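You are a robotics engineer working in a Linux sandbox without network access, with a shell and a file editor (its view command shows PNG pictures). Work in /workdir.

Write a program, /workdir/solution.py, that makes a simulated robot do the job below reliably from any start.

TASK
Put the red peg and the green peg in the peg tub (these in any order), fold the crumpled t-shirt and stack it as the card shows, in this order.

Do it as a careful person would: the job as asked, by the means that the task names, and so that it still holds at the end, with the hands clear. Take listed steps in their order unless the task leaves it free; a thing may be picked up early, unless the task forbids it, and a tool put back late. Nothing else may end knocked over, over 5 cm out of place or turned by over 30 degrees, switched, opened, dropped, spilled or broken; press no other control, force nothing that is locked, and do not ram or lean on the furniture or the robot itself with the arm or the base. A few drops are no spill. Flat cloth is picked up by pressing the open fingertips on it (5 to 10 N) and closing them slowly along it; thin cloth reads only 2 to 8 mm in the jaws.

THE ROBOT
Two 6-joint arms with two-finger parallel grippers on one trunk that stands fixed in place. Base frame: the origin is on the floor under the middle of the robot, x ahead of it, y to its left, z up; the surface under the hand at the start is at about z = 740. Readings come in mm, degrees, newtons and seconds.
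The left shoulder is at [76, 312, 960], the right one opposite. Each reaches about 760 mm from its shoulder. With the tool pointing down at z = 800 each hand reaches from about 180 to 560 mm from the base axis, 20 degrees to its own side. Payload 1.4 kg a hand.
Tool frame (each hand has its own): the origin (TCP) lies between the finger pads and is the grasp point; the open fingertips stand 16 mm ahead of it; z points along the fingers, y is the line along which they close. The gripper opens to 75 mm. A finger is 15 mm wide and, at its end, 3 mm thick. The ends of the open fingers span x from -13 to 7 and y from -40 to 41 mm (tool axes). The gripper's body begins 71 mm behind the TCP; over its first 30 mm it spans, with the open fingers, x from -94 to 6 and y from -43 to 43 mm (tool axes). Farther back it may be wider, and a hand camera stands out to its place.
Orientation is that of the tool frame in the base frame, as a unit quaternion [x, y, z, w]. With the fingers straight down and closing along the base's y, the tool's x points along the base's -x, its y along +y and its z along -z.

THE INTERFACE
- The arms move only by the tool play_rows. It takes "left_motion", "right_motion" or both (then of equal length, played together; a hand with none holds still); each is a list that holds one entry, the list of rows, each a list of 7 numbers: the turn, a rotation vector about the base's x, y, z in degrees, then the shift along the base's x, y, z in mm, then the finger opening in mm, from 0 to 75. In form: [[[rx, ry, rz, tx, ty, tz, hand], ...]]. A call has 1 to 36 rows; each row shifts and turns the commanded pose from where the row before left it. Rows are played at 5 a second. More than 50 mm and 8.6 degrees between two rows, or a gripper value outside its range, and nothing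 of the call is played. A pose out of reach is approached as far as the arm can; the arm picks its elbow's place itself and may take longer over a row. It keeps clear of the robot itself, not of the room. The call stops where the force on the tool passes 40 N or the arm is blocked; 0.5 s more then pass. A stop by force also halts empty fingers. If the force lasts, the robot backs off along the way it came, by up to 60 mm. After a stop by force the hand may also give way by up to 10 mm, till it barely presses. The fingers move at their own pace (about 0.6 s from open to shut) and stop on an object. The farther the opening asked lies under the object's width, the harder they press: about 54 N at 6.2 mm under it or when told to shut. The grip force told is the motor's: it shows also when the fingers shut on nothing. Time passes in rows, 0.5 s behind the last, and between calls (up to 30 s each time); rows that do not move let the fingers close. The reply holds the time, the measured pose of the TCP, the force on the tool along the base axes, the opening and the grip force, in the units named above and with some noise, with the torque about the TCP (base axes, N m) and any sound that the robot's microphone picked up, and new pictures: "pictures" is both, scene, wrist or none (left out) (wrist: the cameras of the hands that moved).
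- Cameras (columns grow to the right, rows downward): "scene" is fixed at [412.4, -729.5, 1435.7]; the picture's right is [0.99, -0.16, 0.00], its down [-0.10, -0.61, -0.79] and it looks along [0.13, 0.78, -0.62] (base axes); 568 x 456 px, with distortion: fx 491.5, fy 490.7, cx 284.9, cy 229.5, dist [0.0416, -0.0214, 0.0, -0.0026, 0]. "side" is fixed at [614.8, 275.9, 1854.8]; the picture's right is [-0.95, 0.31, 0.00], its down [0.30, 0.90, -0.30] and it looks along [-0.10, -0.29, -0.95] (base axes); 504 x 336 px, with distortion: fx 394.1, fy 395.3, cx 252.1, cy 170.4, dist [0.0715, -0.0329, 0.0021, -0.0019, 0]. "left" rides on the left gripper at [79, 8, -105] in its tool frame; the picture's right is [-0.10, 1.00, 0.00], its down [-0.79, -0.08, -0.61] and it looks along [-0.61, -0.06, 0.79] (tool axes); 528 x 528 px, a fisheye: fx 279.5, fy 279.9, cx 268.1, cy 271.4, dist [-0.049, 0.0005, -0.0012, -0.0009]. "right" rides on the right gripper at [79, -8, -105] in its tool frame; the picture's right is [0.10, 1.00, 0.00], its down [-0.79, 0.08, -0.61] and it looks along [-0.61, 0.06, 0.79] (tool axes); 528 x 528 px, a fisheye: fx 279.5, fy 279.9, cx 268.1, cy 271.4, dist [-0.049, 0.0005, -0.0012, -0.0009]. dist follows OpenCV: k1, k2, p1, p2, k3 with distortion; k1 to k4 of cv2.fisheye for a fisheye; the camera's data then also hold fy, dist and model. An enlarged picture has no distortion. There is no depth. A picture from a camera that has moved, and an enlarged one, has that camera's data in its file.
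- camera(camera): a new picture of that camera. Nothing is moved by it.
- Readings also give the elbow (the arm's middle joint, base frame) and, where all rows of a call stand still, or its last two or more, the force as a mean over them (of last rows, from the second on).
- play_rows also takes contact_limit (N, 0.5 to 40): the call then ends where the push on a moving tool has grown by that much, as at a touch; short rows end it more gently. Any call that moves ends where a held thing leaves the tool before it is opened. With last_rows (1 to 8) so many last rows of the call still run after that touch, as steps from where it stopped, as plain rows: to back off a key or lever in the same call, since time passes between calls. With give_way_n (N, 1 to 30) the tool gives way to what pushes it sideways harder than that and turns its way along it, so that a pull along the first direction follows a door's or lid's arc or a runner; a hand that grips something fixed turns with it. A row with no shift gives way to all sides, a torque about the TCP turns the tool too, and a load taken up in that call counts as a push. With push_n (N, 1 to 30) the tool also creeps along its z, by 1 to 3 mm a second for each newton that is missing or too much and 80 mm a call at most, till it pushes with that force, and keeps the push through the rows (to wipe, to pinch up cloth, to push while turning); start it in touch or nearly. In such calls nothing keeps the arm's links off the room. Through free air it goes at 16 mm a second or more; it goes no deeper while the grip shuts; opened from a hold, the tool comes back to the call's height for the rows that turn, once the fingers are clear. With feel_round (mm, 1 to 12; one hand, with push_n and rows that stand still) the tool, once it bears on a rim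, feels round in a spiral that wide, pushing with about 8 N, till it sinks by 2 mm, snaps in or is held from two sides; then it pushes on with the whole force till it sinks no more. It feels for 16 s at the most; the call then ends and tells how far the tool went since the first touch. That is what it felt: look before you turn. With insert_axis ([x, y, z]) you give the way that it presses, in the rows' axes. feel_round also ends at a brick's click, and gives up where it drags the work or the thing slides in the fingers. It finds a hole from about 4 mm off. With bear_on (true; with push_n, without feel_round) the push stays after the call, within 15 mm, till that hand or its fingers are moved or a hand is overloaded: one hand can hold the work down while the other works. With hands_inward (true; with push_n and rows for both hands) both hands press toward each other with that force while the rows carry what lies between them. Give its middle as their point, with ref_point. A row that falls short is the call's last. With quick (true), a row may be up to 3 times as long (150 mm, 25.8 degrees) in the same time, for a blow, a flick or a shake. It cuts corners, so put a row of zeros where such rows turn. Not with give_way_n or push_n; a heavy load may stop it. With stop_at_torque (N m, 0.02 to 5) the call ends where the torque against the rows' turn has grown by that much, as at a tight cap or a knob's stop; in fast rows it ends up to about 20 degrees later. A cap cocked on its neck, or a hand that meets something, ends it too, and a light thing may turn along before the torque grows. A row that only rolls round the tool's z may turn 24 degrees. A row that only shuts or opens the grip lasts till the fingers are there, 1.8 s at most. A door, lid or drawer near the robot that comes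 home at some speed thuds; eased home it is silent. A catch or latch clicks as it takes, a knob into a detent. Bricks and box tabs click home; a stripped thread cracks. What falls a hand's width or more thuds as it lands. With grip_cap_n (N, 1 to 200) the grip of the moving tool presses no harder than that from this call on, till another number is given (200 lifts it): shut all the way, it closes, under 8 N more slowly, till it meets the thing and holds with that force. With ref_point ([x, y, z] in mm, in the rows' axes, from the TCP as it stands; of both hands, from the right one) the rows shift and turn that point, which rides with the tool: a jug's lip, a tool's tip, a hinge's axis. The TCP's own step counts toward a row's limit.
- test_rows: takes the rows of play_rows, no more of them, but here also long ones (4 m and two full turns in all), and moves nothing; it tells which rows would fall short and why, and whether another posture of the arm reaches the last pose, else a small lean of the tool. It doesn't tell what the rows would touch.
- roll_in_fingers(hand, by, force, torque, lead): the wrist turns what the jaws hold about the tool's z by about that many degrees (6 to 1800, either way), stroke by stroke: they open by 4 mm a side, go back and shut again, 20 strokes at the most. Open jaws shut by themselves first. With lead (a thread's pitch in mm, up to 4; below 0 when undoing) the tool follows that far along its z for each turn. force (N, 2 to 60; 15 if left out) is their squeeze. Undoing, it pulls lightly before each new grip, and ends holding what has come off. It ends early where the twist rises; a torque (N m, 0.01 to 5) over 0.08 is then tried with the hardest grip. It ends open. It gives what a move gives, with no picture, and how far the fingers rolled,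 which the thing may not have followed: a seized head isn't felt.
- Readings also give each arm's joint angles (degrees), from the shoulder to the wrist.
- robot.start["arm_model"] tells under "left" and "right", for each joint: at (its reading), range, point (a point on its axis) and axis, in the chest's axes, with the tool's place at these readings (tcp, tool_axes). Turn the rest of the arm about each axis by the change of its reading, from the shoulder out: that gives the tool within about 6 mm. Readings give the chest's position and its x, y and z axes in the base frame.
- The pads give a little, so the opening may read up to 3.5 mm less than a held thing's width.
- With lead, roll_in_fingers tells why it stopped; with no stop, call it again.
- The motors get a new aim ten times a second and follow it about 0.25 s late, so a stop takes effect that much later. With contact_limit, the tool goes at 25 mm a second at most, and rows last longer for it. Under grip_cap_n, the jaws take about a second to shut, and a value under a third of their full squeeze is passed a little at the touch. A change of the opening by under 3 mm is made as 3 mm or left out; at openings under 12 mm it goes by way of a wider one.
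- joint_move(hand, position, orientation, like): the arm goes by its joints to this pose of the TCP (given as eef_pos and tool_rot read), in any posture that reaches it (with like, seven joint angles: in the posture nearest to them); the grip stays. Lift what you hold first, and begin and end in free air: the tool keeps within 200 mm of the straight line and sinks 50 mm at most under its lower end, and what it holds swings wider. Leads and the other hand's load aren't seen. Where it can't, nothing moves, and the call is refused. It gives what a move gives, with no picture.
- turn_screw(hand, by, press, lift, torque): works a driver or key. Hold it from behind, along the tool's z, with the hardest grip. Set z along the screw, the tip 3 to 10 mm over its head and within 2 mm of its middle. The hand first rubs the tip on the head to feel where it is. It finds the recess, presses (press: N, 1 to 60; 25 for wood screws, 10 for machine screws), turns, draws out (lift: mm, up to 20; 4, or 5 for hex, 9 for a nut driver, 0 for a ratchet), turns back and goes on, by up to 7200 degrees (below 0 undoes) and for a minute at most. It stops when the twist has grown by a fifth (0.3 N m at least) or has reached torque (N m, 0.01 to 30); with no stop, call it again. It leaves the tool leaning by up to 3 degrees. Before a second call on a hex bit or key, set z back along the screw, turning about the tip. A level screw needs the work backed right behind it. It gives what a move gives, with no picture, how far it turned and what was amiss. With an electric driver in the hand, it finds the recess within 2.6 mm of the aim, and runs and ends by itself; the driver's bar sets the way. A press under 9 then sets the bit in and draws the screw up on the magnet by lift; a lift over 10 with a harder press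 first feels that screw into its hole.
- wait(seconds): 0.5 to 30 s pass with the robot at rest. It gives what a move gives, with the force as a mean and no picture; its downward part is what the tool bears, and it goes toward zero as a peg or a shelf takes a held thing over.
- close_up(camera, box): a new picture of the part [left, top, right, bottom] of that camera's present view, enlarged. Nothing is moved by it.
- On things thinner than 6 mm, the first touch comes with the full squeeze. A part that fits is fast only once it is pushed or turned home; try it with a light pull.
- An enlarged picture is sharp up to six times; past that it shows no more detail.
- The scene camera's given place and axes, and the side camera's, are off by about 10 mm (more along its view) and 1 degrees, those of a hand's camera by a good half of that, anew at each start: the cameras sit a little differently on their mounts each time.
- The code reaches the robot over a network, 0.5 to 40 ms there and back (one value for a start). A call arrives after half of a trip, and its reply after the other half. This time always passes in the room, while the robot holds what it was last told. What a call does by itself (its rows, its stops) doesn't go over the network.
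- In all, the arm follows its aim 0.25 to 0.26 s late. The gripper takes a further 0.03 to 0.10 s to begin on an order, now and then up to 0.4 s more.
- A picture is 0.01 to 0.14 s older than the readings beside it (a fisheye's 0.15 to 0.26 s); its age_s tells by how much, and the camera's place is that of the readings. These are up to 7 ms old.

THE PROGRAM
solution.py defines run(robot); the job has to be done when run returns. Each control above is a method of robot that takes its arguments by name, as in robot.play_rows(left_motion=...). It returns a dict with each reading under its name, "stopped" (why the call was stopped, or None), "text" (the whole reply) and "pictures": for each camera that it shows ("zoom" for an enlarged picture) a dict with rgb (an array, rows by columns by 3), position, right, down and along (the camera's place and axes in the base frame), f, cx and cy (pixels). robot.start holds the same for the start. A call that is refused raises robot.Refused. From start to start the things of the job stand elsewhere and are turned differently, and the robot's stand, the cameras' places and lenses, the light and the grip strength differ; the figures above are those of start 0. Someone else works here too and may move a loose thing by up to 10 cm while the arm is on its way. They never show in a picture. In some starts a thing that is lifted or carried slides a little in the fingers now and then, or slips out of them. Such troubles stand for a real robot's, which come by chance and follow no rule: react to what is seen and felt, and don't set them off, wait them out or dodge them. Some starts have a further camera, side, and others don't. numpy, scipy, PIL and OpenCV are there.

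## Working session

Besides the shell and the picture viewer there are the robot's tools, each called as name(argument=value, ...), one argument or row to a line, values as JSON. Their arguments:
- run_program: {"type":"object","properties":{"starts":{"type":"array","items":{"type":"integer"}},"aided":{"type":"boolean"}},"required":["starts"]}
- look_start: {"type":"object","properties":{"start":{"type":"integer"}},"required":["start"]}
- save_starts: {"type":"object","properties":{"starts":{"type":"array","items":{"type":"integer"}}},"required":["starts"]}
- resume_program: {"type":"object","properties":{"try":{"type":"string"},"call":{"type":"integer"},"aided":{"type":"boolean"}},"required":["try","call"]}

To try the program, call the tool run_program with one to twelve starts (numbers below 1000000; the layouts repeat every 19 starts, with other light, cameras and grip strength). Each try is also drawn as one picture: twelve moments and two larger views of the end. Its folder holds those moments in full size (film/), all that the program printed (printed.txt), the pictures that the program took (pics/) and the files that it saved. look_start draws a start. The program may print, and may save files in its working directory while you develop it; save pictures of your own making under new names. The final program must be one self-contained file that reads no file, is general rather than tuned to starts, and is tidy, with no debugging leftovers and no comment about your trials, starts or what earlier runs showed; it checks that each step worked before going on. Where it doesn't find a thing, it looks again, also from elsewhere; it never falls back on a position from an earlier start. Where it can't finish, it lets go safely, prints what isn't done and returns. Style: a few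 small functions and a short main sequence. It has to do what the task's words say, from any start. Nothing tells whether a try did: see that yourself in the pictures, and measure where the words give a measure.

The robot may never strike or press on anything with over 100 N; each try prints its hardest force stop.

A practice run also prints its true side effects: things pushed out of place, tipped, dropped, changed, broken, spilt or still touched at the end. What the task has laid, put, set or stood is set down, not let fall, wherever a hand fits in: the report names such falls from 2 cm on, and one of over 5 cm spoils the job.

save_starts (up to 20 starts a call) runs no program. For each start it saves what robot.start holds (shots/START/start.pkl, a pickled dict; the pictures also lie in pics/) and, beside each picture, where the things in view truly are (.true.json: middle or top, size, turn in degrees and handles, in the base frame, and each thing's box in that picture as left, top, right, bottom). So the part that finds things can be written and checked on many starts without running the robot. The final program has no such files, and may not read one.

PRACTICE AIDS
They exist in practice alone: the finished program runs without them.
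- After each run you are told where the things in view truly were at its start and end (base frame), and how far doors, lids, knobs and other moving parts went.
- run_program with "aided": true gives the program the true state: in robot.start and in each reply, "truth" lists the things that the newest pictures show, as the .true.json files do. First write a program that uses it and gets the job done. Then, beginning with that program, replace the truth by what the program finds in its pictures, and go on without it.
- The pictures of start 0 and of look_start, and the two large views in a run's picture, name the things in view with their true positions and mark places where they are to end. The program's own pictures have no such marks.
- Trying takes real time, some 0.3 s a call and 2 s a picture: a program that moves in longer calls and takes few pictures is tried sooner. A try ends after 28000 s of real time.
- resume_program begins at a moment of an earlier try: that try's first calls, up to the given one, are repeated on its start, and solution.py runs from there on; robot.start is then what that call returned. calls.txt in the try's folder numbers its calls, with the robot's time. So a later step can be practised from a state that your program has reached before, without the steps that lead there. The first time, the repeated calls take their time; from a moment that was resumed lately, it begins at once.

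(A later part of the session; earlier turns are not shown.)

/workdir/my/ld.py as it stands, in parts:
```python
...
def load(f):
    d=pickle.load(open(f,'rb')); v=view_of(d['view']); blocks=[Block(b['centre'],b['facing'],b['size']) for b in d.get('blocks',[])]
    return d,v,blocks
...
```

```bash
cd /workdir; cat my/fold.py my/dev.py my/m2.py my/m3.py; cat my/things.py my/pegs.py
```

```text
# ---------------------------------------------------------------- folding

HALF_WIDTH = 94.0
AT_SHOULDERS = {'left': (-45, 15, -12), 'right': (60, 20, 0)}
ABREAST = {'left': (40, -12, 0), 'right': (112, 20, 0)}
BACKWARD = {'left': (45, -30, 5), 'right': (105, 22, 25)}
SIDES = {'left': 1, 'right': -1}


def lay_and_fold_near_side(rig, shirt, edges, blocks):
    """Lays the shirt face down with its collar to the left and turns the held side in; tells whether the rest lies flat."""
    if not take_edges(rig, shirt, edges, blocks, 22, 30):
        return False
    gap = hang(rig, 470, 400)
    gap = gap and try_lays(rig, gap)  # dev
    steps = [(605, 460, 605, 345), (420, 275, 420, 175), (240, 125, 236, 52), (250, 112, 246, 58), (290, 70, 285, 44), (322, 24, 306, 16)]
    if not (gap and carry(rig, steps, gap, [200, 200, 200, 110, 110, 110])):
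        rig.let_go(BASE, 40, 60)
        return False
    rig.let_go(['right'], 30)
    rig.dash({'right': OVERVIEW['right']})
    view = rig.look('right')
    shirt = Shirt(view, blocks)
    snap(rig, 'held', view, blocks)  # dev
    misfit, flat = shirt.fit(SHAPES['whole'][0], [90], 330)
    edge = shirt.edge(flat, 1, 100, 300)
    log('held', flat.hem, flat.facing, '%.3f' % misfit, edge, flat.own(rig.tip('left')[:2]))  # dev
    more = np.clip(2 * (np.polyval(edge, 320) - HALF_WIDTH), -20, 80) if edge else 0
    rig.dash({'right': PARK['right']})
    rig.go({'left': moved(rig.aim['left'], *(-more * flat.axes[0]), -6)}, 80)
    rig.let_go(['left'], 30)
    return misfit < 0.35 and not shirt.face_up


def fold_far_side(rig, blocks):
    """Turns the far side in by its sleeve; gives where the shirt lay, or None."""
    shirt = see_shirt(rig, blocks, 'near')
    misfit, flat = shirt.fit(SHAPES['whole'][0], [90], 330)
    log('near', flat.hem, flat.facing, '%.3f' % misfit, shirt.edge(flat, 1, 40, 380))  # dev
    sleeve = shirt.corner(flat, 'sleeve', -1)
    if take(rig, ['right'], lambda hand, deeper: grasp_pose(hand, sleeve, flat.axes[0], 22 + deeper, 30 + deeper, blocks)):
        spot, flap = rig.aim['right'], -flat.own(sleeve)[0] - HALF_WIDTH
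        end = sleeve + (2 * flap - 20) * np.array([1, SLANT]) @ flat.axes
        log('far', flat.own(sleeve), flat.own(end), SLANT)  # dev
        rig.go({'right': [pose(spot[:2] + share * (end - spot[:2]), height, spot[3], (1 - share) * spot[4])
                          for share, height in ((0.12, 0.3 * flap), (0.5, 0.65 * flap), (0.85, 0.4 * flap + 5), (1, 18))]}, 150)
        rig.let_go(['right'], 30)
        return flat


def take_corners(rig, shirt, headings, turns):
    """Takes the corners of the folded shirt that point along two headings, the left hand's first; gives their gap."""
    def spot_for(hand, deeper):
        outward = way(dict(zip(BASE, headings))[hand])
        return pose(shirt.places[(shirt.places @ outward).argmax()] - (12 + deeper / 2) * outward, 0, *turns[hand], grip=40 + deeper)

    rig.dash({hand: moved(spot_for(hand, 0), 0, 130 * side, 150) for hand, side in SIDES.items()})
    return take(rig, BASE, spot_for) and length(rig.tip('left') - rig.tip('right'))


def swing(rig, steps, gap, speed):
    """Takes both hands, a gap apart, through steps (middle, height, heading from the right hand to the left, the tools' turns)."""
    return rig.go({hand: [pose(middle + side * gap / 2 * way(across), height, *turns[hand]) for middle, height, across, turns in steps]
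                   for hand, side in SIDES.items()}, speed) and holds(rig, BASE)


def between(rig):
    return (rig.aim['left'][:2] + rig.aim['right'][:2]) / 2


def fold_in_half(rig, flat, y, blocks):
    """Hangs the strip by its shoulders, lays its hem half face down and the collar half over that, face up."""
    shirt = see_shirt(rig, blocks, 'strip')
    log('strip', shirt.edge(flat, 1, 40, 380), shirt.edge(flat, -1, 40, 380))  # dev
    gap = take_corners(rig, shirt, flat.facing + np.array([-55, 55]), AT_SHOULDERS)
    if not gap:
        return False
    start, across = between(rig), heading(rig.aim['left'] - rig.aim['right'])
    steps = [(start, 70, across, AT_SHOULDERS), (start - (0, 20), 280, 35, {'left': (-12, 8, -6), 'right': (80, 30, -10)}),
             ((380, y), 440, 70, {'left': (22, 0, 0), 'right': (105, 25, 0)}), ((450, y), 450, 90, ABREAST)]
    lay = [((x, y), height, 90, ABREAST) for x, height in ((450, 400), (243, 190), (243, 155), (350, 115), (430, 55), (452, 28))]
    laid = swing(rig, steps, gap, 200) and swing(rig, lay, gap, 140)
    rig.let_go(BASE, 30, None if laid else 60)
    return laid


def stack(rig, pile, blocks):
    """Hangs the folded shirt by the corners of its fold and lays it on the pile, collar first."""
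    shirt = see_shirt(rig, blocks, 'packet')
    log('packet', cv2.minAreaRect(np.float32(shirt.places)))  # dev
    gap = take_corners(rig, shirt, (135, 225), ABREAST)
    if not gap:
        return False
    start, across = between(rig), pile.facing + 90
    over = lambda ahead: pile.centre + ahead * pile.axes[0]
    steps = [(start + (20, 0), 80, 90, ABREAST), (start + (90, 0), 230, 90, ABREAST), (start + (120, 30), 310, 90, ABREAST), (over(95), 310, across, ABREAST)]
    lay = [(over(95), 265, across, ABREAST), (over(-75), 100, across, BACKWARD), (over(-107), 62, across, BACKWARD)]
    laid = swing(rig, steps, gap, 180) and swing(rig, lay, gap, 130)
    rig.let_go(BASE, 34, None if laid else 80)
    return laid


# ---------------------------------------------------------------- dev helpers
import os, pickle, time
np.set_printoptions(suppress=True, linewidth=200, precision=1)
T0 = time.time()
START = int(os.getcwd().split('start')[-1].split('_')[0]) if 'start' in os.getcwd() else -1
CALLS = [0]


def log(*a):
    with open('log.txt', 'a') as f:
        print(*a, file=f)


def report(rig, rows, first):
    r = rig.last
    odd = [l for l in r['text'].split('\n') if not l.startswith(('time_s', 'left_', 'right_', 'chest', 'left joints allow', 'right joints allow'))]
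    log('  [%.1f|%.0f]' % (r['time_s'], time.time() - T0), *['%s %s e%s F%s w%.1f f%.0f' % (h[0], np.round(rig.tip(h)).astype(int), np.round(-rig.step(h, *rig.read(h))[[3, 4, 5, 0, 1, 2]] * -1).astype(int) if first + 36 >= len(rows[h]) else '-', np.round(r[h + '_force']).astype(int), rig.width(h), r[h + '_finger_force']) for h in rows], *odd)


def thing(r, name):
    return [t for t in r.get('truth', []) if t['name'] == name and 'centre' in t]


SEQ = [0]


def keep(tag, rig, **data):
    """Saves a state with the truth."""
    SEQ[0] += 1
    t = thing(rig.last, 'yellow t-shirt')
    if t:
        t = t[0]
        log('##', SEQ[0], tag, 't=%.1f' % rig.last['time_s'], 'open', t['lies_open'], 'top', t['top_z'], np.array(t['own_corners'] + [t['neck']]).astype(int).tolist())
    else:
        log('##', SEQ[0], tag, 't=%.1f' % rig.last['time_s'])
    state = {k: v for k, v in vars(rig).items() if k not in ('robot', 'last', 'table', 'hidden')}
    data = {k: (vars(v) if isinstance(v, View) else v) for k, v in data.items()}
    pickle.dump(dict(tag=tag, truth=t, time=rig.last['time_s'], state=state, **data), open('k%02d_%s.pkl' % (SEQ[0], tag), 'wb'))
    if not os.path.exists('rig.pkl'):
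        pickle.dump((rig.table, rig.hidden), open('rig.pkl', 'wb'))


def restore(robot, path):
    rig = Rig(robot)
    d = pickle.load(open(path, 'rb'))
    vars(rig).update(d['state'])
    rig.table, rig.hidden = pickle.load(open(os.path.dirname(path) + '/rig.pkl', 'rb'))
    return rig, d


def snap(rig, tag, view, blocks, **data):
    rig.last['truth'] = rig.robot.camera(camera='scene').get('truth', []) if AIDED[0] else []
    keep(tag, rig, view=view, blocks=[vars(b) for b in blocks], **data)


AIDED = [True]

LIMIT = 10
SLANT = (0.1, 0.2, 0.3)[START % 3]


def main(robot):
    rig = Rig(robot)
    rig.draw_in()
    views = rig.survey()
    pile = find_pile(views)
    tub, left = stow_pegs(rig, views, [pile])
    blocks = [pile, tub]
    done = 0
    for _ in range(2):
        found = flatten(rig, blocks)
        if not found:
            break
        flat = lay_and_fold_near_side(rig, *found, blocks) and fold_far_side(rig, blocks)
        if flat:
            done = 1 + (fold_in_half(rig, flat, min(-130, pile.centre[1] - 240), blocks) and 1 + stack(rig, pile, blocks))
            break
    rig.dash(PARK)
    for hand in BASE:
        snap(rig, 'end', rig.overview(hand), blocks)
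    log(rig.last['truth'])
    print(left, done)


def run(robot):
    try:
        main(robot)
    except Exception:
        import traceback
        log(traceback.format_exc())
        print('CRASH')

LIMIT = 7
SLANT = (0.1, 0.2, 0.3)[START % 3]


def main(robot):
    rig = Rig(robot)
    rig.draw_in()
    views = rig.survey()
    pile = find_pile(views)
    tub, left = stow_pegs(rig, views, [pile])
    blocks = [pile, tub]
    done = 0
    for _ in range(1):
        found = flatten(rig, blocks)
        if not found:
            break
        flat = lay_and_fold_near_side(rig, *found, blocks) and fold_far_side(rig, blocks)
        if flat:
            done = 1 + (fold_in_half(rig, flat, min(-130, pile.centre[1] - 240), blocks) and 1 + stack(rig, pile, blocks))
            break
    rig.dash(PARK)
    for hand in BASE:
        snap(rig, 'end', rig.overview(hand), blocks)
    log(rig.last['truth'])
    print(left, done)


def run(robot):
    try:
        main(robot)
    except Exception:
        import traceback
        log(traceback.format_exc())
        print('CRASH')


VARIANTS = {'A': ([(605, 460, 605, 390), (420, 275, 420, 205), (240, 125, 236, 52)], 0, 200),
            'level': ([(605, 460, 605, 450), (420, 275, 420, 240), (240, 125, 236, 52)], 0, 200),
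            'low': ([(605, 460, 605, 330), (420, 275, 420, 170), (240, 125, 236, 52)], 0, 200),
            'slack': ([(605, 460, 605, 390), (420, 275, 420, 205), (240, 125, 236, 52)], -25, 200),
            'slow': ([(605, 460, 605, 390), (420, 275, 420, 205), (240, 125, 236, 52)], 0, 110),
            'out': ([(595, 460, 670, 390), (420, 275, 450, 205), (240, 125, 236, 52)], 0, 200),
            'dip': ([(605, 460, 605, 390), (605, 430, 605, 300), (420, 275, 420, 170), (240, 125, 236, 52)], 0, 200),
            'lead': ([(605, 460, 605, 390), (500, 400, 500, 310), (380, 275, 380, 190), (240, 125, 236, 52)], 0, 200)}


def peek(rig, tag):
    view = View(rig.robot.start['pictures']['scene'])
    uv = view.pixels(np.array([[x, y, z] for x in (200, 640) for y in (-600, -80) for z in (740, 1100 if tag.endswith('hang') else 800)], float))
    box = np.r_[uv.min(0).clip(0), np.minimum(uv.max(0), view.rgb.shape[1::-1])]
    r = rig.robot.close_up(camera='scene', box=[int(b) for b in box])
    rig.last['truth'] = r.get('truth', [])
    keep(tag, rig, picture=r['pictures']['zoom'])


def try_lays(rig, gap):
    names = list(VARIANTS)
    for k in range(4 if SEQ[0] <= 5 else 2 if SEQ[0] == 6 else 0):
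        name = names[(START + 2 * k + START // 8 * (k > 0)) % 8]
        steps, less, speed = VARIANTS[name]
        g = np.sqrt(gap ** 2 + 70 ** 2 - (steps[0][1] - steps[0][3]) ** 2) + less
        if not carry(rig, steps[:1], g):
            return None
        peek(rig, name + '_hang')
        if not carry(rig, steps[1:], min(g, gap), speed):
            return None
        peek(rig, name)
        if not carry(rig, [(420, 470, 420, 400)], gap):
            return None
    return gap - 8


# ---------------------------------------------------------------- pegs, tub and pile

class Block:
    """A box that stands on the table; its size is length, width, height and how much smaller its foot is than its top."""

    def __init__(self, centre, facing, size):
        self.centre, self.facing, self.size = np.array(centre, float), facing, np.array(size, float)
        self.axes = np.array([way(facing), way(facing + 90)])

    def corners(self):
        return np.array([at(self.centre + (self.size[:2] - less) * (i, j) @ self.axes, height)
                         for i in (-0.5, 0.5) for j in (-0.5, 0.5) for height, less in ((0, self.size[3]), (self.size[2], 0))])

    def distance(self, xy):
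        """How far places lie outside its foot."""
        return (np.abs((xy - self.centre) @ self.axes.T) - self.size[:2] / 2).max(-1)

    def cover(self, view, grid):
        """The cells of the table that it hides from a view."""
        d = self.corners() - view.place
        return grid.fill(hull((view.place + d * (TABLE - view.place[2]) / np.minimum(d[:, 2:], -1))[:, :2]))


def hull(points):
    return cv2.convexHull(np.float32(points))[:, 0].astype(float)


def climb(score, guess, steps):
    """The arguments near a guess at which a score is highest."""
    simplex = guess + np.vstack([np.zeros(len(steps)), np.diag(steps)])
    return optimize.minimize(lambda x: -score(x), guess, method='Nelder-Mead', options={'initial_simplex': simplex, 'xatol': 0.4, 'fatol': np.inf}).x


def evidence(view, grid, colour, height=0.0):
    """For each cell: 1 where it shows the colour, -1 where it shows another, 0 where the view doesn't tell."""
    rgb, seen = view.above(grid, height)
    masks = colours(rgb)
    return seen * np.where(masks[colour], 1, ~masks['grey'] * -1)


def agreed(views, colour, height):
    """The cells of a level plane that show a colour in most of the views that look down on them."""
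    return sum(evidence(view, MAP, colour, height) * ((view.place[2] - TABLE) / length(MAP.points() - view.place)) ** 4 for view in views) > 0.02


def blobs(mask, least):
    """The connected parts of a mask on the map that have at least that area, as places."""
    parts, count = ndimage.label(mask)
    return [MAP.xy(np.argwhere(parts == k)) for k in np.flatnonzero(np.bincount(parts[mask], minlength=1) * MAP.cell ** 2 >= least)]


def fit_block(views, colour, guess):
    """The block near a guess whose outline best matches a colour in the views."""
    grid = Grid(guess.centre - guess.size[0] - 40, guess.centre + guess.size[0] + 40, max(1.0, guess.size[0] / 100))
    views = sorted(views, key=lambda view: -np.abs(evidence(view, grid, colour))[guess.cover(view, grid)].mean() * unit(view.place - at(guess.centre, 0))[2])[:3]
    maps = [evidence(view, grid, colour) for view in views]
    block = lambda x: Block(x[:2], x[2], guess.size)
    return block(climb(lambda x: sum(m[block(x).cover(view, grid)].sum() for view, m in zip(views, maps)), np.r_[guess.centre, guess.facing], (8, 8, 8)))


def spread(places):
    """The heading along which places spread most, and how far they spread along and across it."""
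    sizes, axes = np.linalg.eigh(np.cov(places.T))
    return heading(axes[:, 1]), *np.sqrt(12 * sizes[::-1].clip(1))


def find_peg(views, colour):
    """The peg of a colour: a slim blot that isn't part of a print on yellow cloth."""
    yellow, found = agreed(views, 'yellow', 8), []
    for places in blobs(ndimage.binary_closing(agreed(views, colour, 8), iterations=2), 250):
        facing, long, wide = spread(places)
        inside = MAP.fill(hull(places))
        doubt = abs(np.log(long / 70)) + abs(np.log(wide / 20)) / 2 + 2 * yellow[ndimage.binary_dilation(inside, iterations=5) & ~inside].mean()
        found.append((doubt, facing, *places.mean(0)))
    log('pegs', colour, np.round(found, 2).tolist())  # dev
    return fit_block(views, colour, Block(min(found)[2:], min(found)[1], PEG)) if found and min(found)[0] < 1 else None


def find_tub(views):
    """The tub: the largest blue blot."""
    places = max(blobs(agreed(views, 'blue', 25), 3000), key=len, default=None)
    if places is not None:
        return fit_block(views, 'blue', Block(places.mean(0), spread(places)[0], TUB))


def find_pile(views):
    """The pile, facing the way of its collars: the print's sun stands between its waves and the collar."""
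    suns, waves = (blobs(agreed(views, colour, PILE[2]), 1200) for colour in ('red', 'teal'))
    pairs = [(abs(length(sun.mean(0) - wave.mean(0)) - 55), sun.mean(0), wave.mean(0)) for sun in suns for wave in waves]
    doubt, sun, wave = min(pairs, key=lambda pair: pair[0], default=(99, 0, 0))
    if doubt < 20:
        return fit_block(views, 'cloth', Block(sun + 30 * unit(sun - wave), heading(sun - wave), PILE))


PEG, TUB, PILE = (72, 18, 14, 0), (128, 98, 45, 22), (212, 178, 34, 0)


# ---------------------------------------------------------------- putting the pegs away

def in_tub(views, tub, colour):
    outside = tub.distance(MAP.xy(np.argwhere(agreed(views, colour, 12))))
    return (outside < 0).sum() > max(50, 0.9 * (outside < 40).sum())


def tub_stance(hand, tub, blocks):
    return stance(hand, at(tub.centre - 10 * way(bearing(hand, tub.centre)), 28), tub.facing, 0.1, blocks, steepest=55)


def peg_stance(hand, peg, tub, blocks):
    """The cost of taking a peg to the tub, and the turn of the tool that holds it so that it will lie level in there."""
    into_tub, turned = tub_stance(hand, tub, blocks)
    cost, turned = stance(hand, at(peg.centre, 0), peg.facing, 1, blocks + [tub], tilt=min(turned[1], 30) if turned else 0)
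    return cost + min(100, into_tub), turned


def take_peg(rig, hand, peg, turned):
    """Picks a peg up; tells whether the fingers hold it."""
    rig.dash({hand: PARK[hand], other(hand): PARK[other(hand)]})
    if rig.go({hand: [pose(peg.centre, height, *turned, grip=50) for height in (110, 30, -2)]}, [240, 160, 60]):
        rig.grip([hand], 0)
    rig.go({hand: rig.aim[hand] + (0, 0, 110, 0, 0, 0, 0)}, 160)
    return 5 < rig.width(hand) < 30


def set_down(rig, hand, xy, height, turned):
    """Sets what the hand holds down at a place or, if the way there is barred, where it has got to."""
    there = rig.go({hand: [pose(xy, h, *turned) for h in (110, 70, height)]}, [200, 160, 60])
    rig.let_go([hand], min(OPEN, rig.width(hand) + 14), None if there else height)


def place_in_tub(rig, hand, tub, offset, blocks):
    """Lowers the peg into the tub, after a look whether the tub still stands there; tells whether it could."""
    level = rig.aim[hand][4]
    for _ in range(3):
        turned = tub_stance(hand, tub, blocks)[1]
        if turned is None or not rig.go({hand: pose(tub.centre, 110, *turned)}):
            return False
        seen = find_tub([rig.look(hand)])
        log('tub', vars(tub), seen and vars(seen))  # dev
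        if seen is None or length(seen.centre - tub.centre) < 30:
            break
        tub = seen
    set_down(rig, hand, tub.centre + offset * tub.axes[0], 15 + abs(turned[1] - level) / 2, turned)
    return True


def shared_spot(views):
    """The free place on the table that both hands reach best."""
    free = MAP.xy(np.argwhere(ndimage.distance_transform_edt(agreed(views, 'wood', 0)) * MAP.cell > 45))
    free = free[free[:, 0] > 300]
    return free[np.max([length(free - BASE[hand][:2]) for hand in BASE], 0).argmin()]


def move_peg(rig, views, colour, peg, tub, blocks):
    """Takes a peg to the tub or, if no hand reaches both, to where the other hand can take it."""
    takes = {hand: peg_stance(hand, peg, tub, blocks) for hand in BASE}
    hand = min(BASE, key=lambda hand: takes[hand][0])
    log('move', colour, hand, takes)  # dev
    if takes[hand][1] and take_peg(rig, hand, peg, takes[hand][1]) and not place_in_tub(rig, hand, tub, 13 if colour == 'red' else -13, blocks):
        spot = shared_spot(views)
        set_down(rig, hand, spot, 4, stance(hand, at(spot, 0), bearing(other(hand), spot), 0.2, blocks)[1] or rig.aim[hand][3:6])


def stow_pegs(rig, views, blocks):
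    """Puts both pegs in the tub; gives the tub and the colours of the pegs that aren't in it."""
    left = ['red', 'green']
    for _ in range(9):
        tub = find_tub(views)
        if tub:
            left = [colour for colour in ('red', 'green') if not in_tub(views, tub, colour)]
        if not left:
            break
        pegs = [(colour, peg) for colour in left if (peg := find_peg(views, colour))]
        log('stow', left, tub and vars(tub), [(c, vars(p)) for c, p in pegs])  # dev
        if tub and pegs:
            move_peg(rig, views, *pegs[0], tub, blocks)
            rig.dash(PARK)
            views = [rig.overview(hand) for hand in BASE]
        else:
            views = rig.survey()
    return tub, left
```

```bash
cd /workdir; ls runs | tail -30; ls runs/032_start0 runs/032_start0/film; cat my/show.py my/lg.sh my/ld.py my/rv.py my/mock.py; for s in 0 2 4 8 10 12; do ls runs/032_start$s | grep pkl | tr '\n' ' '; echo; done
```

```text
028_start8
029_start0
029_start1
029_start6
030_start1
030_start6
031_start0
031_start1
031_start10
031_start12
031_start16
031_start2
031_start3
031_start4
031_start5
031_start6
031_start7
031_start8
032_start0
032_start1
032_start10
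032_start12
032_start16
032_start2
032_start3
032_start4
032_start5
032_start6
032_start7
032_start8
runs/032_start0:
calls.txt
film
film.png
k01_look.pkl
k02_look.pkl
k03_look.pkl
k04_look.pkl
k05_look.pkl
k06_A_hang.pkl
k07_A.pkl
k08_low_hang.pkl
k09_low.pkl
k10_slow_hang.pkl
k11_slow.pkl
k12_dip_hang.pkl
k13_dip.pkl
k14_held.pkl
k15_near.pkl
k16_strip.pkl
k17_packet.pkl
k18_end.pkl
k19_end.pkl
log.txt
pics
printed.txt
rig.pkl
solution.py

runs/032_start0/film:
00_0s.png
01_34s.png
02_57s.png
03_81s.png
04_98s.png
05_119s.png
06_141s.png
07_175s.png
08_211s.png
09_260s.png
10_305s.png
11_328s.png
import sys,glob,pickle
exec(''.join(open(f'/workdir/my/{n}.py').read() for n in ('kin','see')))
sys.path.insert(0,'/workdir/my'); import cam
def view_of(d):
    v=View.__new__(View); vars(v).update(d); return v
def draw(f,G,key='view',mask=True):
    d=pickle.load(open(f,'rb')); v=view_of(d[key]); im=v.above(G,float(__import__('os').environ.get('H',3)))[0]
    im=np.ascontiguousarray(im[::-1,::-1]); px=lambda q:tuple(np.int32(np.array(G.shape)-1-G.cells(q))[::-1].tolist())
    if d.get('truth'):
        t=d['truth']
        for n,q in zip(('H1','H2','S1','S2','N'),t['own_corners']+[t['neck']]):
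            cv2.circle(im,px(q),2,(255,0,255),-1); cv2.putText(im,n,px(q),0,.4,(0,0,255),1)
    for line in d.get('lines',[]):
        cv2.polylines(im,[np.array([px(q) for q in line])],False,(0,255,255),1)
    for q in d.get('marks',[]): cv2.drawMarker(im,px(q),(255,255,255),0,8)
    return im
if __name__=='__main__':
    cell=float(sys.argv[1]); cols=int(sys.argv[2]); import os; G=Grid(*eval(os.environ.get("G","(140,-700),(700,160)")),cell)
    fs=[f for p in sys.argv[3:] for f in sorted(glob.glob(p))]
    fs=[f for f in fs if 'view' in pickle.load(open(f,'rb'))]
    cam.sheet([draw(f,G) for f in fs],cols,'/workdir/my/a.png',[f.split('start')[1].split('/')[0]+' '+f.split('/')[-1][1:-4] for f in fs])
#!/bin/bash
grep -v -e '^pegs' -e '^locate' -e '^calib' /workdir/runs/$1/log.txt | sed -e "s/np.float64//g; s/array//g" | tr '\n' '~' | sed -e "s/'size'[^}]*}//g; s/\([0-9]\.[0-9]\)[0-9]*/\1/g; s/'centre': //g; s/'facing': //g" | tr '~' '\n' | cut -c1-${2:-230}
import sys,glob,pickle,re
log=lambda *a:None
exec(''.join(open(f'/workdir/my/{n}.py').read() for n in ('kin','see','things','shirt')))
sys.path.insert(0,'/workdir/my'); import cam
np.set_printoptions(suppress=True,linewidth=200,precision=2)
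def view_of(d):
    v=View.__new__(View); vars(v).update(d); return v
def load(f):
    d=pickle.load(open(f,'rb')); v=view_of(d['view']); blocks=[Block(b['centre'],b['facing'],b['size']) for b in d.get('blocks',[])]
    return d,v,blocks
def name(f): return f.split('start')[1].replace('/k',' ')[:-4]
import sys,pickle,json,glob,numpy as np
sys.path.insert(0,'/workdir')
import solution as S
from PIL import Image
from scipy.spatial.transform import Rotation as Rot
S.log=lambda *a: None
def view(path):
    """a located view from a picture of a run"""
    run=path.split('/pics/')[0]; hand=path[:-4].split('_')[-1]
    st=pickle.load(open(sorted(glob.glob(run+'/k*.pkl'))[0],'rb'))['state']
    table,hidden=pickle.load(open(run+'/rig.pkl','rb'))
    p=json.load(open(path[:-4]+'.json')); p['rgb']=np.array(Image.open(path).convert('RGB'))
    for k in ('position','right','down','along'): p[k]=np.array(p[k])
    s=int(run.split('start')[-1].split('_')[0])
    p0=json.load(open(run+f'/pics/000_{hand}.json'))
    d=pickle.load(open(f'/workdir/shots/{s}/start.pkl','rb'))
    R0=Rot.from_quat(d[hand+'_tool_rot']).as_matrix(); A0=np.array([p0[k] for k in ('right','down','along')]); A=np.array([p[k] for k in ('right','down','along')])
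    R=A.T@(A0@R0); off=R0.T@(np.array(p0['position'])-d[hand+'_eef_pos'])
    return S.locate((hand,(p['position']-R@off,R),p),hidden[hand],st['errors'][hand],table)
"""python3 my/mock.py 'expr' view-globs... : dry run of solution.py pieces with saved views"""
import sys,glob,pickle,os
os.makedirs('/tmp/mock_start16',exist_ok=True); os.chdir('/tmp/mock_start16'); os.system('rm -f *')
C={}; exec(open("/workdir/my/coll.py").read(),C)
exec(open('/workdir/solution.py').read())
def view_of(d):
    v=View.__new__(View); vars(v).update(d); return v
files=[f for p in sys.argv[2:] for f in sorted(glob.glob('/workdir/'+p))]
class Mock:
    def __init__(s):
        s.start=pickle.load(open('/workdir/shots/16/start.pkl','rb')); s.r=dict(s.start); s.t=0
    def play_rows(s,left_motion=None,right_motion=None,**k):
        r=s.r=dict(s.r,stopped=None,text=''); n=len((left_motion or right_motion)[0]); worst=99
        assert not(left_motion and right_motion) or len(left_motion[0])==len(right_motion[0])
        for i in range(n):
            P={}
            for h,m in (('left',left_motion),('right',right_motion)):
                if m:
                    row=np.array(m[0][i]); lim=3 if k.get('quick') else 1
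                    assert length(row[:3])<=8.6*lim and length(row[3:6])<=50*lim and 0<=row[6]<=75,(h,row)
                    r[h+'_eef_pos']=np.array(r[h+'_eef_pos'])+row[3:6]; r[h+'_tool_rot']=(Rot.from_rotvec(row[:3],degrees=True)*Rot.from_quat(r[h+'_tool_rot'])).as_quat(); r[h+'_grip_width']=max(row[6],WIDTH)
                R=Rot.from_quat(r[h+'_tool_rot']).as_matrix(); tip=r[h+'_eef_pos']+R@TIP
                if m and slack(h,tip,R)<0: r['text']+=' SLACK %s %d %s %.0f'%(h,i,np.int32(tip),slack(h,tip,R))
                y,t,l=Rot.from_matrix(R@tool(0)).as_euler('ZYX',degrees=True); P[h]=np.r_[tip,y,-t,l,0]
            worst=min(worst,C['gap'](P['left'],P['right']))
        if worst<25: r['text']+=' GAP %.0f'%worst
        s.t+=n/5+.5; r['time_s']=s.t; return r
    def test_rows(s,**k):
        kept,t=dict(s.r),s.t; r=s.play_rows(**k,quick=True); s.r,s.t=kept,t
        return {'text':'fall short' if 'GAP -' in r['text'] else 'ok'}
    def wait(s,seconds): s.t+=seconds; return s.r
    def camera(s,camera): return {}
WIDTH=3
class Done(Exception): pass
def look(self,hand):
    if not files: raise Done
    d=pickle.load(open(files.pop(0),'rb')); return view_of(d['view'])
Rig.look=look; keep=lambda *a,**k:None
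robot=Mock(); rig=Rig(robot); rig.dash(PARK)
blocks=[Block((335,381),3,PILE),Block((601,369),-85,TUB)]
try: exec(sys.argv[1])
except Done: pass
k01_look.pkl k02_look.pkl k03_look.pkl k04_look.pkl k05_look.pkl k06_A_hang.pkl k07_A.pkl k08_low_hang.pkl k09_low.pkl k10_slow_hang.pkl k11_slow.pkl k12_dip_hang.pkl k13_dip.pkl k14_held.pkl k15_near.pkl k16_strip.pkl k17_packet.pkl k18_end.pkl k19_end.pkl rig.pkl 
k01_look.pkl k02_look.pkl k03_look.pkl k04_look.pkl k05_look.pkl k06_low_hang.pkl k07_low.pkl k08_slow_hang.pkl k09_slow.pkl k10_dip_hang.pkl k11_dip.pkl k12_A_hang.pkl k13_A.pkl k14_held.pkl k15_near.pkl k16_strip.pkl k17_packet.pkl k18_end.pkl k19_end.pkl rig.pkl 
k01_look.pkl k02_look.pkl k03_look.pkl k04_look.pkl k05_slow_hang.pkl k06_slow.pkl k07_dip_hang.pkl k08_dip.pkl k09_A_hang.pkl k10_A.pkl k11_low_hang.pkl k12_low.pkl k13_held.pkl k14_near.pkl k15_strip.pkl k16_packet.pkl k17_end.pkl k18_end.pkl rig.pkl 
k01_look.pkl k02_look.pkl k03_look.pkl k04_look.pkl k05_A_hang.pkl k06_A.pkl k07_slack_hang.pkl k08_slack.pkl k09_out_hang.pkl k10_out.pkl k11_lead_hang.pkl k12_lead.pkl k13_held.pkl k14_near.pkl k15_strip.pkl k16_packet.pkl k17_end.pkl k18_end.pkl rig.pkl 
k01_look.pkl k02_look.pkl k03_look.pkl k04_look.pkl k05_low_hang.pkl k06_low.pkl k07_out_hang.pkl k08_out.pkl k09_lead_hang.pkl k10_lead.pkl k11_level_hang.pkl k12_level.pkl k13_held.pkl k14_near.pkl k15_strip.pkl k16_packet.pkl k17_end.pkl k18_end.pkl rig.pkl 
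k01_look.pkl k02_look.pkl k03_look.pkl k04_look.pkl k05_slow_hang.pkl k06_slow.pkl k07_lead_hang.pkl k08_lead.pkl k09_level_hang.pkl k10_level.pkl k11_slack_hang.pkl k12_slack.pkl k13_held.pkl k14_near.pkl k15_strip.pkl k16_packet.pkl k17_end.pkl k18_end.pkl rig.pkl 
```

```bash
cd /workdir; H=3 G="(140,-660),(660,-20)" python3 my/show.py 2 4 'runs/032_start0/k1[4-7]*' 'runs/032_start10/k1[3-6]*' 'runs/032_start12/k1[3-6]*' 'runs/032_start4/k1[3-6]*' 'runs/032_start8/k1[3-6]*'; cp my/a.png my/b.png; H=45 G="(140,-60),(520,420)" python3 my/show.py 1.5 4 'runs/032_start0/k*end*' 'runs/032_start10/k*end*' 'runs/032_start12/k*end*' 'runs/032_start4/k*end*' 'runs/032_start8/k*end*' 'runs/032_start2/k*end*'
```

```text
(no output)
```

View /workdir/my/b.png

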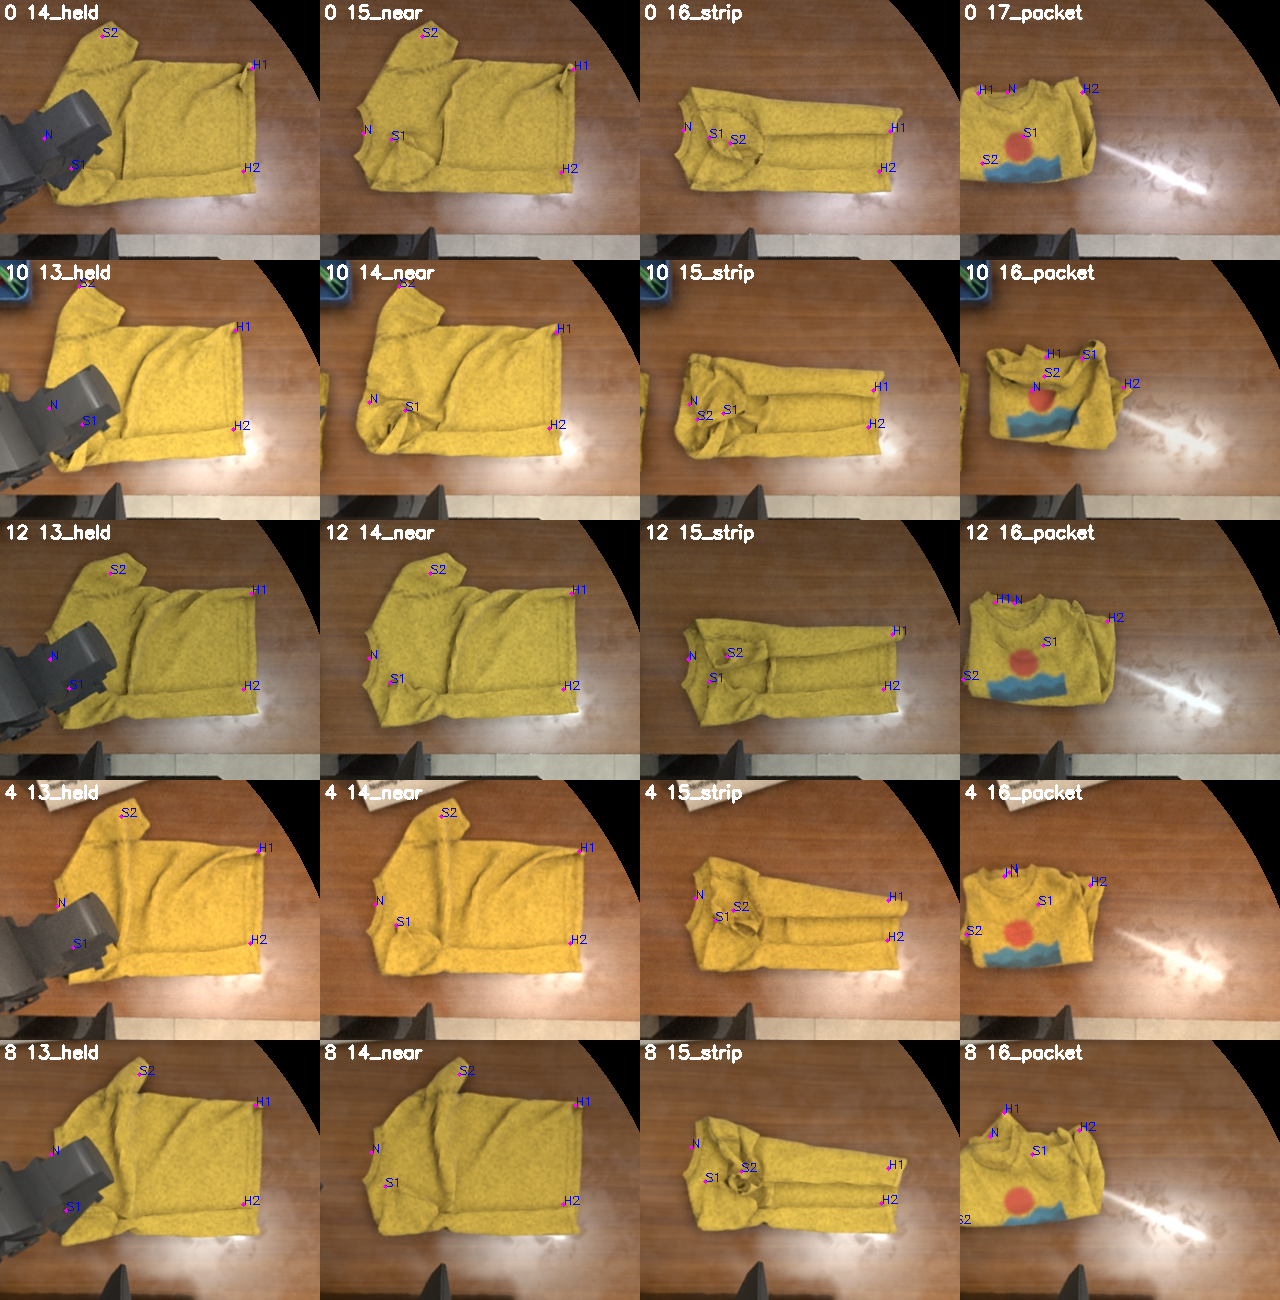

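View /workdir/my/a.png

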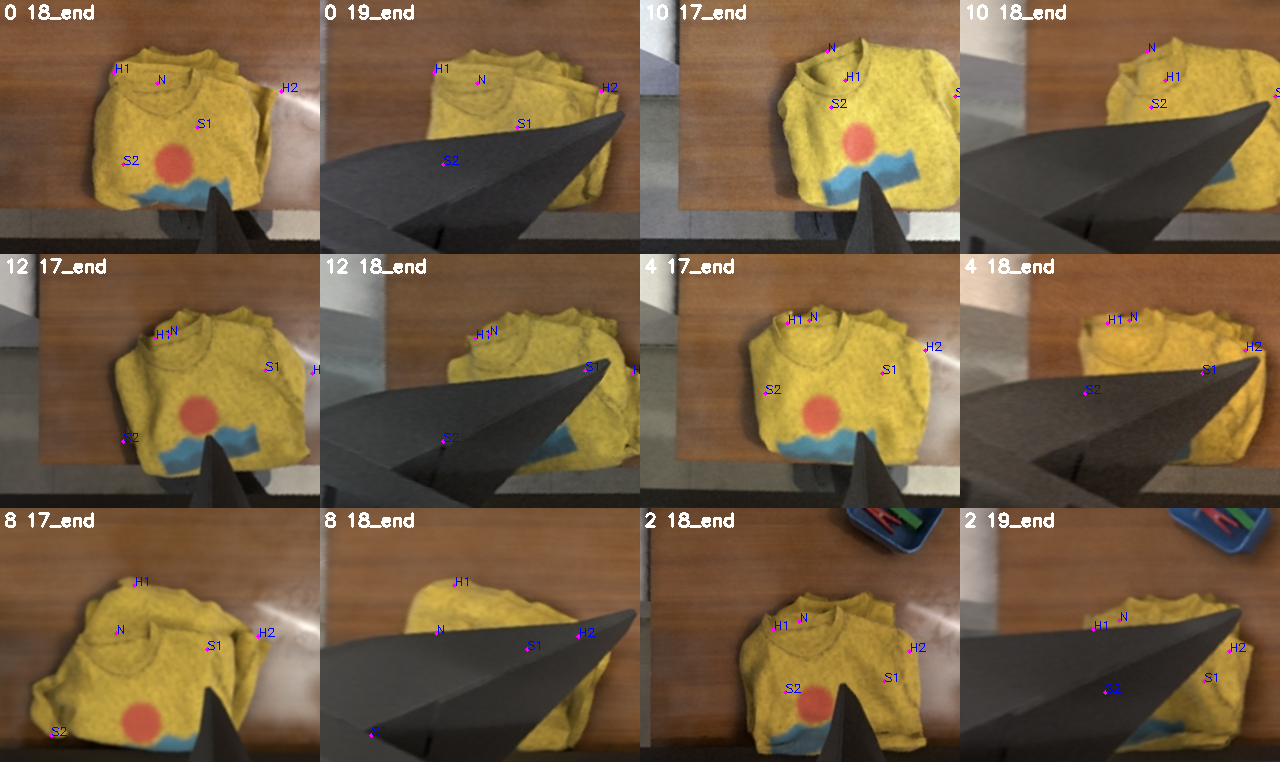

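```bash
cd /workdir; for s in 2 8 0; do echo == $s; my/lg.sh 032_start$s 260 | sed -n '/packet/,/end/p' | cut -c1-330; done; python3 - <<'E'
import json,glob
for s in range(19):
    d={}
    for f in glob.glob(f'/workdir/shots/{s}/**/*.true.json',recursive=True):
        j=json.load(open(f))
        for t in (j if isinstance(j,list) else j.get('things',[])):
            d.setdefault(t['name'],t)
    if s==0: print({k:{a:b for a,b in v.items() if a!='box'} for k,v in d.items()})
    print(s,[(k[:10],[round(x) for x in v.get('centre',v.get('top',[]))],v.get('turn')) for k,v in d.items() if 'peg' not in k or 'tub' in k])
E
```

```text
== 2
## 17 packet t=270.6 open 0.3 top 792.0 [[485, -24, 742], [425, -268, 742], [370, -236, 752], [370, -120, 745], [485, -127, 748]]
packet ((392.9, -152.8), (248.4, 260.5), 5.3)
  [272.2|1906] l [321  83 889] e[-2  4 -1  0  0  0] F[-6  3 -2] w39.9 f0 r [ 296 -408  887] e[-1  2 -2  0  1  0] F[-4  2 -2] w39.5 f0
pinch {'left': ([322.5, -50.5, 740. ,  40. , -12. ,   0. ,  40. ]), 'right': ([ 296.5, -279.5,  740. ,  112. ,   20. ,    0. ,   40. ])}
  [273.1|1907] l [322 -50 872] e[-1  1  2  0  0  0] F[-7  6 -1] w39.9 f0 r [ 300 -282  870] e[ 3 -2  0  0  0  0] F[-2  0  0] w39.5 f0
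  [274.9|1913] l [324 -56 755] e[ 1 -5 13 -1  0  0] F[-1  0  7] w39.5 f0 r [ 299 -280  744] e[ 1 -1  2  0  0  0] F[0 0 2] w39.5 f0
  [276.6|1927] l [328 -60 755] e[ 5 -9 10 -2 -1  0] F[ 2 -1  3] w3.1 f52 r [ 314 -276  742] e[16  3  8  1 -3  0] F[3 1 9] w3.5 f52
  [281.0|1952] l [ 370  233 1049] e[ 2  0 -1  0  0  0] F[-2 -1 -2] w2.8 f52 r [ 373   14 1049] e[-3 -2 -2  0  1  0] F[-6 -5 -7] w3.5 f52
  [284.4|1973] l [175 225 807] e[ 8  1  5  0 -1  0] F[ 3  2 -2] w2.8 f52 r [181  10 803] e[ 6  2  1  1 -1  0] F[3 1 1] w3.5 f52 left hand out of reach, approached as far as the arm can: row 14 (row 14: the arm would meet the robot's body; short by 8.0 mm and 0
  [285.1|1979] l [175 224 818] e[ 0  0 -2  0  0  0] F[ 0  1 -2] w2.8 f52 r [179   7 814] e[-2 -3 -6 -1  1  0] F[ 1  1 -2] w3.5 f52
  [287.0|1992] l [171 224 929] e[-4  0 -1  0  1  0] F[-1  0 -1] w33.9 f0 r [177   6 926] e[-3 -4 -4 -1  0  0] F[-4 -6 -3] w33.6 f0
  [288.7|2003] l [232 295 960] e[-3  0  0  1  1  0] F[ 3 -1  2] w74.9 f0 r [ 275 -450  957] e[-6  0 -3  1 -1 -1] F[-4  3 -3] w74.9 f0
  [290.4|2013] r [ 274 -451  957] e[-7  0 -3  1  0 -1] F[-2  0 -1] w74.9 f0 l [ 331  112 1111] e[-4  2  0  0 -1  0] F[-2  1 -4] w74.9 f0
## 18 end t=291.4 open 0.3 top 826.0 [[337, 218, 742], [305, 15, 742], [260, 52, 787], [243, 200, 791], [350, 179, 791]]
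== 8
## 16 packet t=260.9 open 0.3 top 783.0 [[513, -111, 764], [477, -260, 742], [430, -167, 763], [292, -12, 775], [466, -82, 750]]
packet ((404.7, -131.7), (230.0, 353.4), 5.6)
  [262.8|1778] l [290 145 891] e[-2 -1  1  0  0  0] F[-1  1 -1] w39.9 f0 r [ 323 -424  885] e[-1 -1 -5  0  0  1] F[0 0 0] w39.5 f0
pinch {'left': ([292.5,  15.5, 740. ,  40. , -12. ,   0. ,  40. ]), 'right': ([ 324.5, -293.5,  740. ,  112. ,   20. ,    0. ,   40. ])}
  [263.7|1779] l [292  14 872] e[-1 -2  1  0  0  0] F[-5  3  0] w39.9 f0 r [ 323 -292  868] e[-1  1 -2  0  0 -1] F[ 3 -2  0] w39.5 f0
  [265.4|1789] l [295  11 752] e[ 3 -5 10 -1  0  0] F[-1  0  5] w39.9 f0 r [ 325 -293  746] e[2 0 4 0 0 0] F[-1  0  5] w39.5 f0
  [267.2|1811] l [297   6 753] e[ 4 -9 11 -2  0  0] F[1 0 5] w6.3 f36 r [ 335 -289  745] e[11  4  9  1 -2  0] F[ 3 -1  4] w4.5 f16
  [271.9|1853] l [ 391  347 1045] e[ 1  0 -5 -1  1  0] F[1 0 0] w5.9 f34 r [ 365   48 1052] e[ 1 -2  2  0  0  0] F[-2 -2 -2] w4.2 f15
  [275.2|1885] l [202 361 813] e[12 -4 11  0 -1  0] F[ 1 -2  2] w5.2 f57 r [176  68 816] e[12  0 14  7 -2  0] F[ 0 -1  1] w4.2 f14 right hand out of reach, approached as far as the arm can: row 14 (row 14: the arm would meet the robot's body; short by 5.0 mm a
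  [275.9|1891] l [200 360 816] e[-2  0 -4  0  0  0] F[ 1 -1 -2] w5.2 f57 r [175  67 818] e[ 0  0 -2  0  0  0] F[-4 -6  0] w4.2 f14
  [277.7|1902] l [198 361 927] e[-4  0 -3  0  1  0] F[-2 -2 -2] w34.3 f0 r [173  65 924] e[-2 -2 -6 -1  1  0] F[-2 -2 -2] w33.9 f0
  [279.4|1908] l [232 299 958] e[-3  4 -2  1  1  1] F[1 2 1] w74.5 f0 r [ 280 -451  958] e[ 1 -2 -2  1  0  0] F[-5  2 -4] w74.9 f0
  [281.1|1912] r [ 279 -451  958] e[ 0 -2 -2  1  0  0] F[-2  1  0] w74.9 f0 l [ 330  114 1104] e[-5  4 -6  0 -1  0] F[-2  3 -5] w74.5 f0
## 17 end t=282.1 open 0.4 top 807.0 [[404, 217, 773], [327, 31, 764], [308, 108, 784], [179, 341, 772], [332, 244, 788]]
== 0
## 17 packet t=304.6 open 0.3 top 788.0 [[471, -59, 742], [473, -267, 742], [385, -149, 751], [332, -67, 748], [474, -116, 742]]
packet ((396.5, -143.6), (204.7, 298.7), 2.7)
  [306.2|1980] l [307 109 890] e[-3 -1  0  0  0  0] F[-2  2  0] w39.9 f0 r [ 321 -401  897] e[ 0 -2  7  0  0  0] F[-4  0 -2] w40.0 f0
pinch {'left': ([310.5, -20.5, 740. ,  40. , -12. ,   0. ,  40. ]), 'right': ([ 320.5, -269.5,  740. ,  112. ,   20. ,    0. ,   40. ])}
  [307.2|1981] l [311 -24 877] e[ 0 -3  7  0  0  0] F[-5  5 -2] w39.9 f0 r [ 320 -274  872] e[-1 -6  1  0  0  0] F[-1 -1 -1] w40.0 f0
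  [308.9|1987] l [315 -23 752] e[ 4 -3 10 -1 -1  0] F[-1  0  5] w39.9 f0 r [ 322 -269  746] e[ 1  0  4  0 -1  0] F[1 0 2] w40.0 f0
  [310.7|2002] l [318 -30 752] e[ 7 -9 11 -2 -2  0] F[0 1 4] w4.1 f54 r [ 331 -266  744] e[10  2  8  1 -3  0] F[1 0 4] w4.2 f54
  [315.2|2037] l [ 431  270 1047] e[ 0 -2 -3  0  0  0] F[-4  0 -4] w3.9 f54 r [ 432   34 1051] e[-3 -3  1 -1  1  0] F[-3 -3 -3] w4.1 f54
  [318.6|2060] l [234 266 801] e[ 6 -2  0  0 -1  0] F[1 0 1] w3.8 f54 r [236  35 801] e[ 3  2 -1  0 -1  0] F[2 2 0] w4.1 f54
  [320.4|2081] l [232 266 908] e[ 4 -2 -4  0  0  0] F[-1  1 -2] w33.7 f0 r [233  30 910] e[ 0 -2 -3 -1  0  0] F[ 0 -2 -2] w34.0 f0
  [322.1|2084] l [238 295 960] e[3 0 0 0 0 0] F[2 0 1] w74.5 f0 r [ 278 -448  958] e[-2  1 -2  0  0  1] F[-4  3 -4] w75.0 f0
  [323.9|2087] r [ 278 -449  958] e[-2  0 -2  0  0  0] F[-1  1  0] w75.0 f0 l [ 334  109 1108] e[-1 -1 -2  0  0  0] F[ 0 -1 -1] w74.5 f0
## 18 end t=324.9 open 0.3 top 813.0 [[411, 247, 759], [382, -4, 762], [328, 122, 787], [273, 233, 787], [394, 182, 787]]
{'red peg': {'name': 'red peg', 'centre': [528.0, 279.0, 747.0], 'size': [72.0, 21.0, 15.0], 'yaw': -81.0, 'tilt': 0, 'foot_top_z': [740.0, 755.0]}, 'peg tub': {'name': 'peg tub', 'top': [612.0, 145.0, 744.0], 'size': [112.0, 82.0], 'yaw': -69.0}, 'green peg': {'name': 'green peg', 'centre': [588.0, 2.0, 747.0], 'size': [72.0, 21.0, 15.0], 'yaw': -97.0, 'tilt': 0, 'foot_top_z': [740.0, 755.0]}, 'yellow t-shirt': {'name': 'yellow t-shirt', 'centre': [423.0, -103.0, 768.0], 'corners': [[378.0, 10.0, 777.0], [330.0, -125.0, 749.0], [464.0, -195.0, 769.0], [511.0, -120.0, 763.0]], 'top_z': 821.0, 'own_corners': [[411.0, -158.0, 741.0], [335.0, -71.0, 742.0], [332.0, -78.0, 742.0], [473.0, -118.0, 741.0]], 'lies_open': 0.19, 'neck': [469.0, -44.0, 745.0]}, 'folded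 yellow t-shirt': {'name': 'folded yellow t-shirt', 'centre': [338.0, 155.0, 771.0], 'size': [189.0, 229.0, 21.0], 'yaw': -91.0, 'tilt': 0, 'foot_top_z': [761.0, 782.0]}}
0 [('peg tub', [612, 145, 744], None), ('yellow t-s', [423, -103, 768], None), ('folded yel', [338, 155, 771], None)]
1 [('peg tub', [602, 241, 744], None), ('yellow t-s', [431, -85, 768], None), ('folded yel', [289, 263, 771], None)]
2 [('peg tub', [523, 34, 744], None), ('yellow t-s', [417, -168, 768], None), ('folded yel', [280, 123, 771], None)]
3 [('peg tub', [607, 151, 744], None), ('yellow t-s', [430, -224, 768], None), ('folded yel', [336, 130, 771], None)]
4 [('peg tub', [638, 106, 744], None), ('yellow t-s', [508, -284, 768], None), ('folded yel', [330, 106, 771], None)]
5 [('peg tub', [659, 115, 744], None), ('yellow t-s', [395, -221, 768], None), ('folded yel', [283, 70, 771], None)]
6 [('peg tub', [558, 88, 744], None), ('yellow t-s', [350, -276, 768], None), ('folded yel', [287, 130, 771], None)]
7 [('peg tub', [588, -114, 744], None), ('yellow t-s', [483, -253, 768], None), ('folded yel', [339, 109, 771], None)]
8 [('peg tub', [655, 145, 744], None), ('yellow t-s', [383, -155, 768], None), ('folded yel', [285, 207, 771], None)]
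9 [('peg tub', [297, 492, 744], None), ('yellow t-s', [342, 133, 768], None), ('folded yel', [127, 297, 771], None), ('folding ca', [625, 385, 873], None)]
10 [('peg tub', [606, -23, 744], None), ('yellow t-s', [498, -250, 768], None), ('folded yel', [336, 64, 771], None)]
11 [('peg tub', [624, 158, 744], None), ('yellow t-s', [472, -200, 768], None), ('folded yel', [338, 93, 771], None)]
12 [('peg tub', [690, 37, 744], None), ('yellow t-s', [485, -233, 768], None), ('folded yel', [330, 93, 771], None)]
13 [('peg tub', [564, 155, 744], None), ('yellow t-s', [398, -207, 768], None), ('folded yel', [278, 148, 771], None)]
14 [('peg tub', [651, 265, 744], None), ('yellow t-s', [484, -160, 768], None), ('folded yel', [336, 216, 771], None)]
15 [('peg tub', [617, 52, 744], None), ('yellow t-s', [438, -199, 768], None), ('folded yel', [295, 176, 771], None)]
16 [('peg tub', [601, 369, 744], None), ('yellow t-s', [496, 47, 768], None), ('folded yel', [335, 381, 771], None)]
17 [('peg tub', [583, -26, 744], None), ('yellow t-s', [463, -197, 768], None), ('folded yel', [313, 180, 771], None)]
18 [('peg tub', [669, 175, 744], None), ('yellow t-s', [403, -144, 768], None), ('folded yel', [337, 170, 771], None)]
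```

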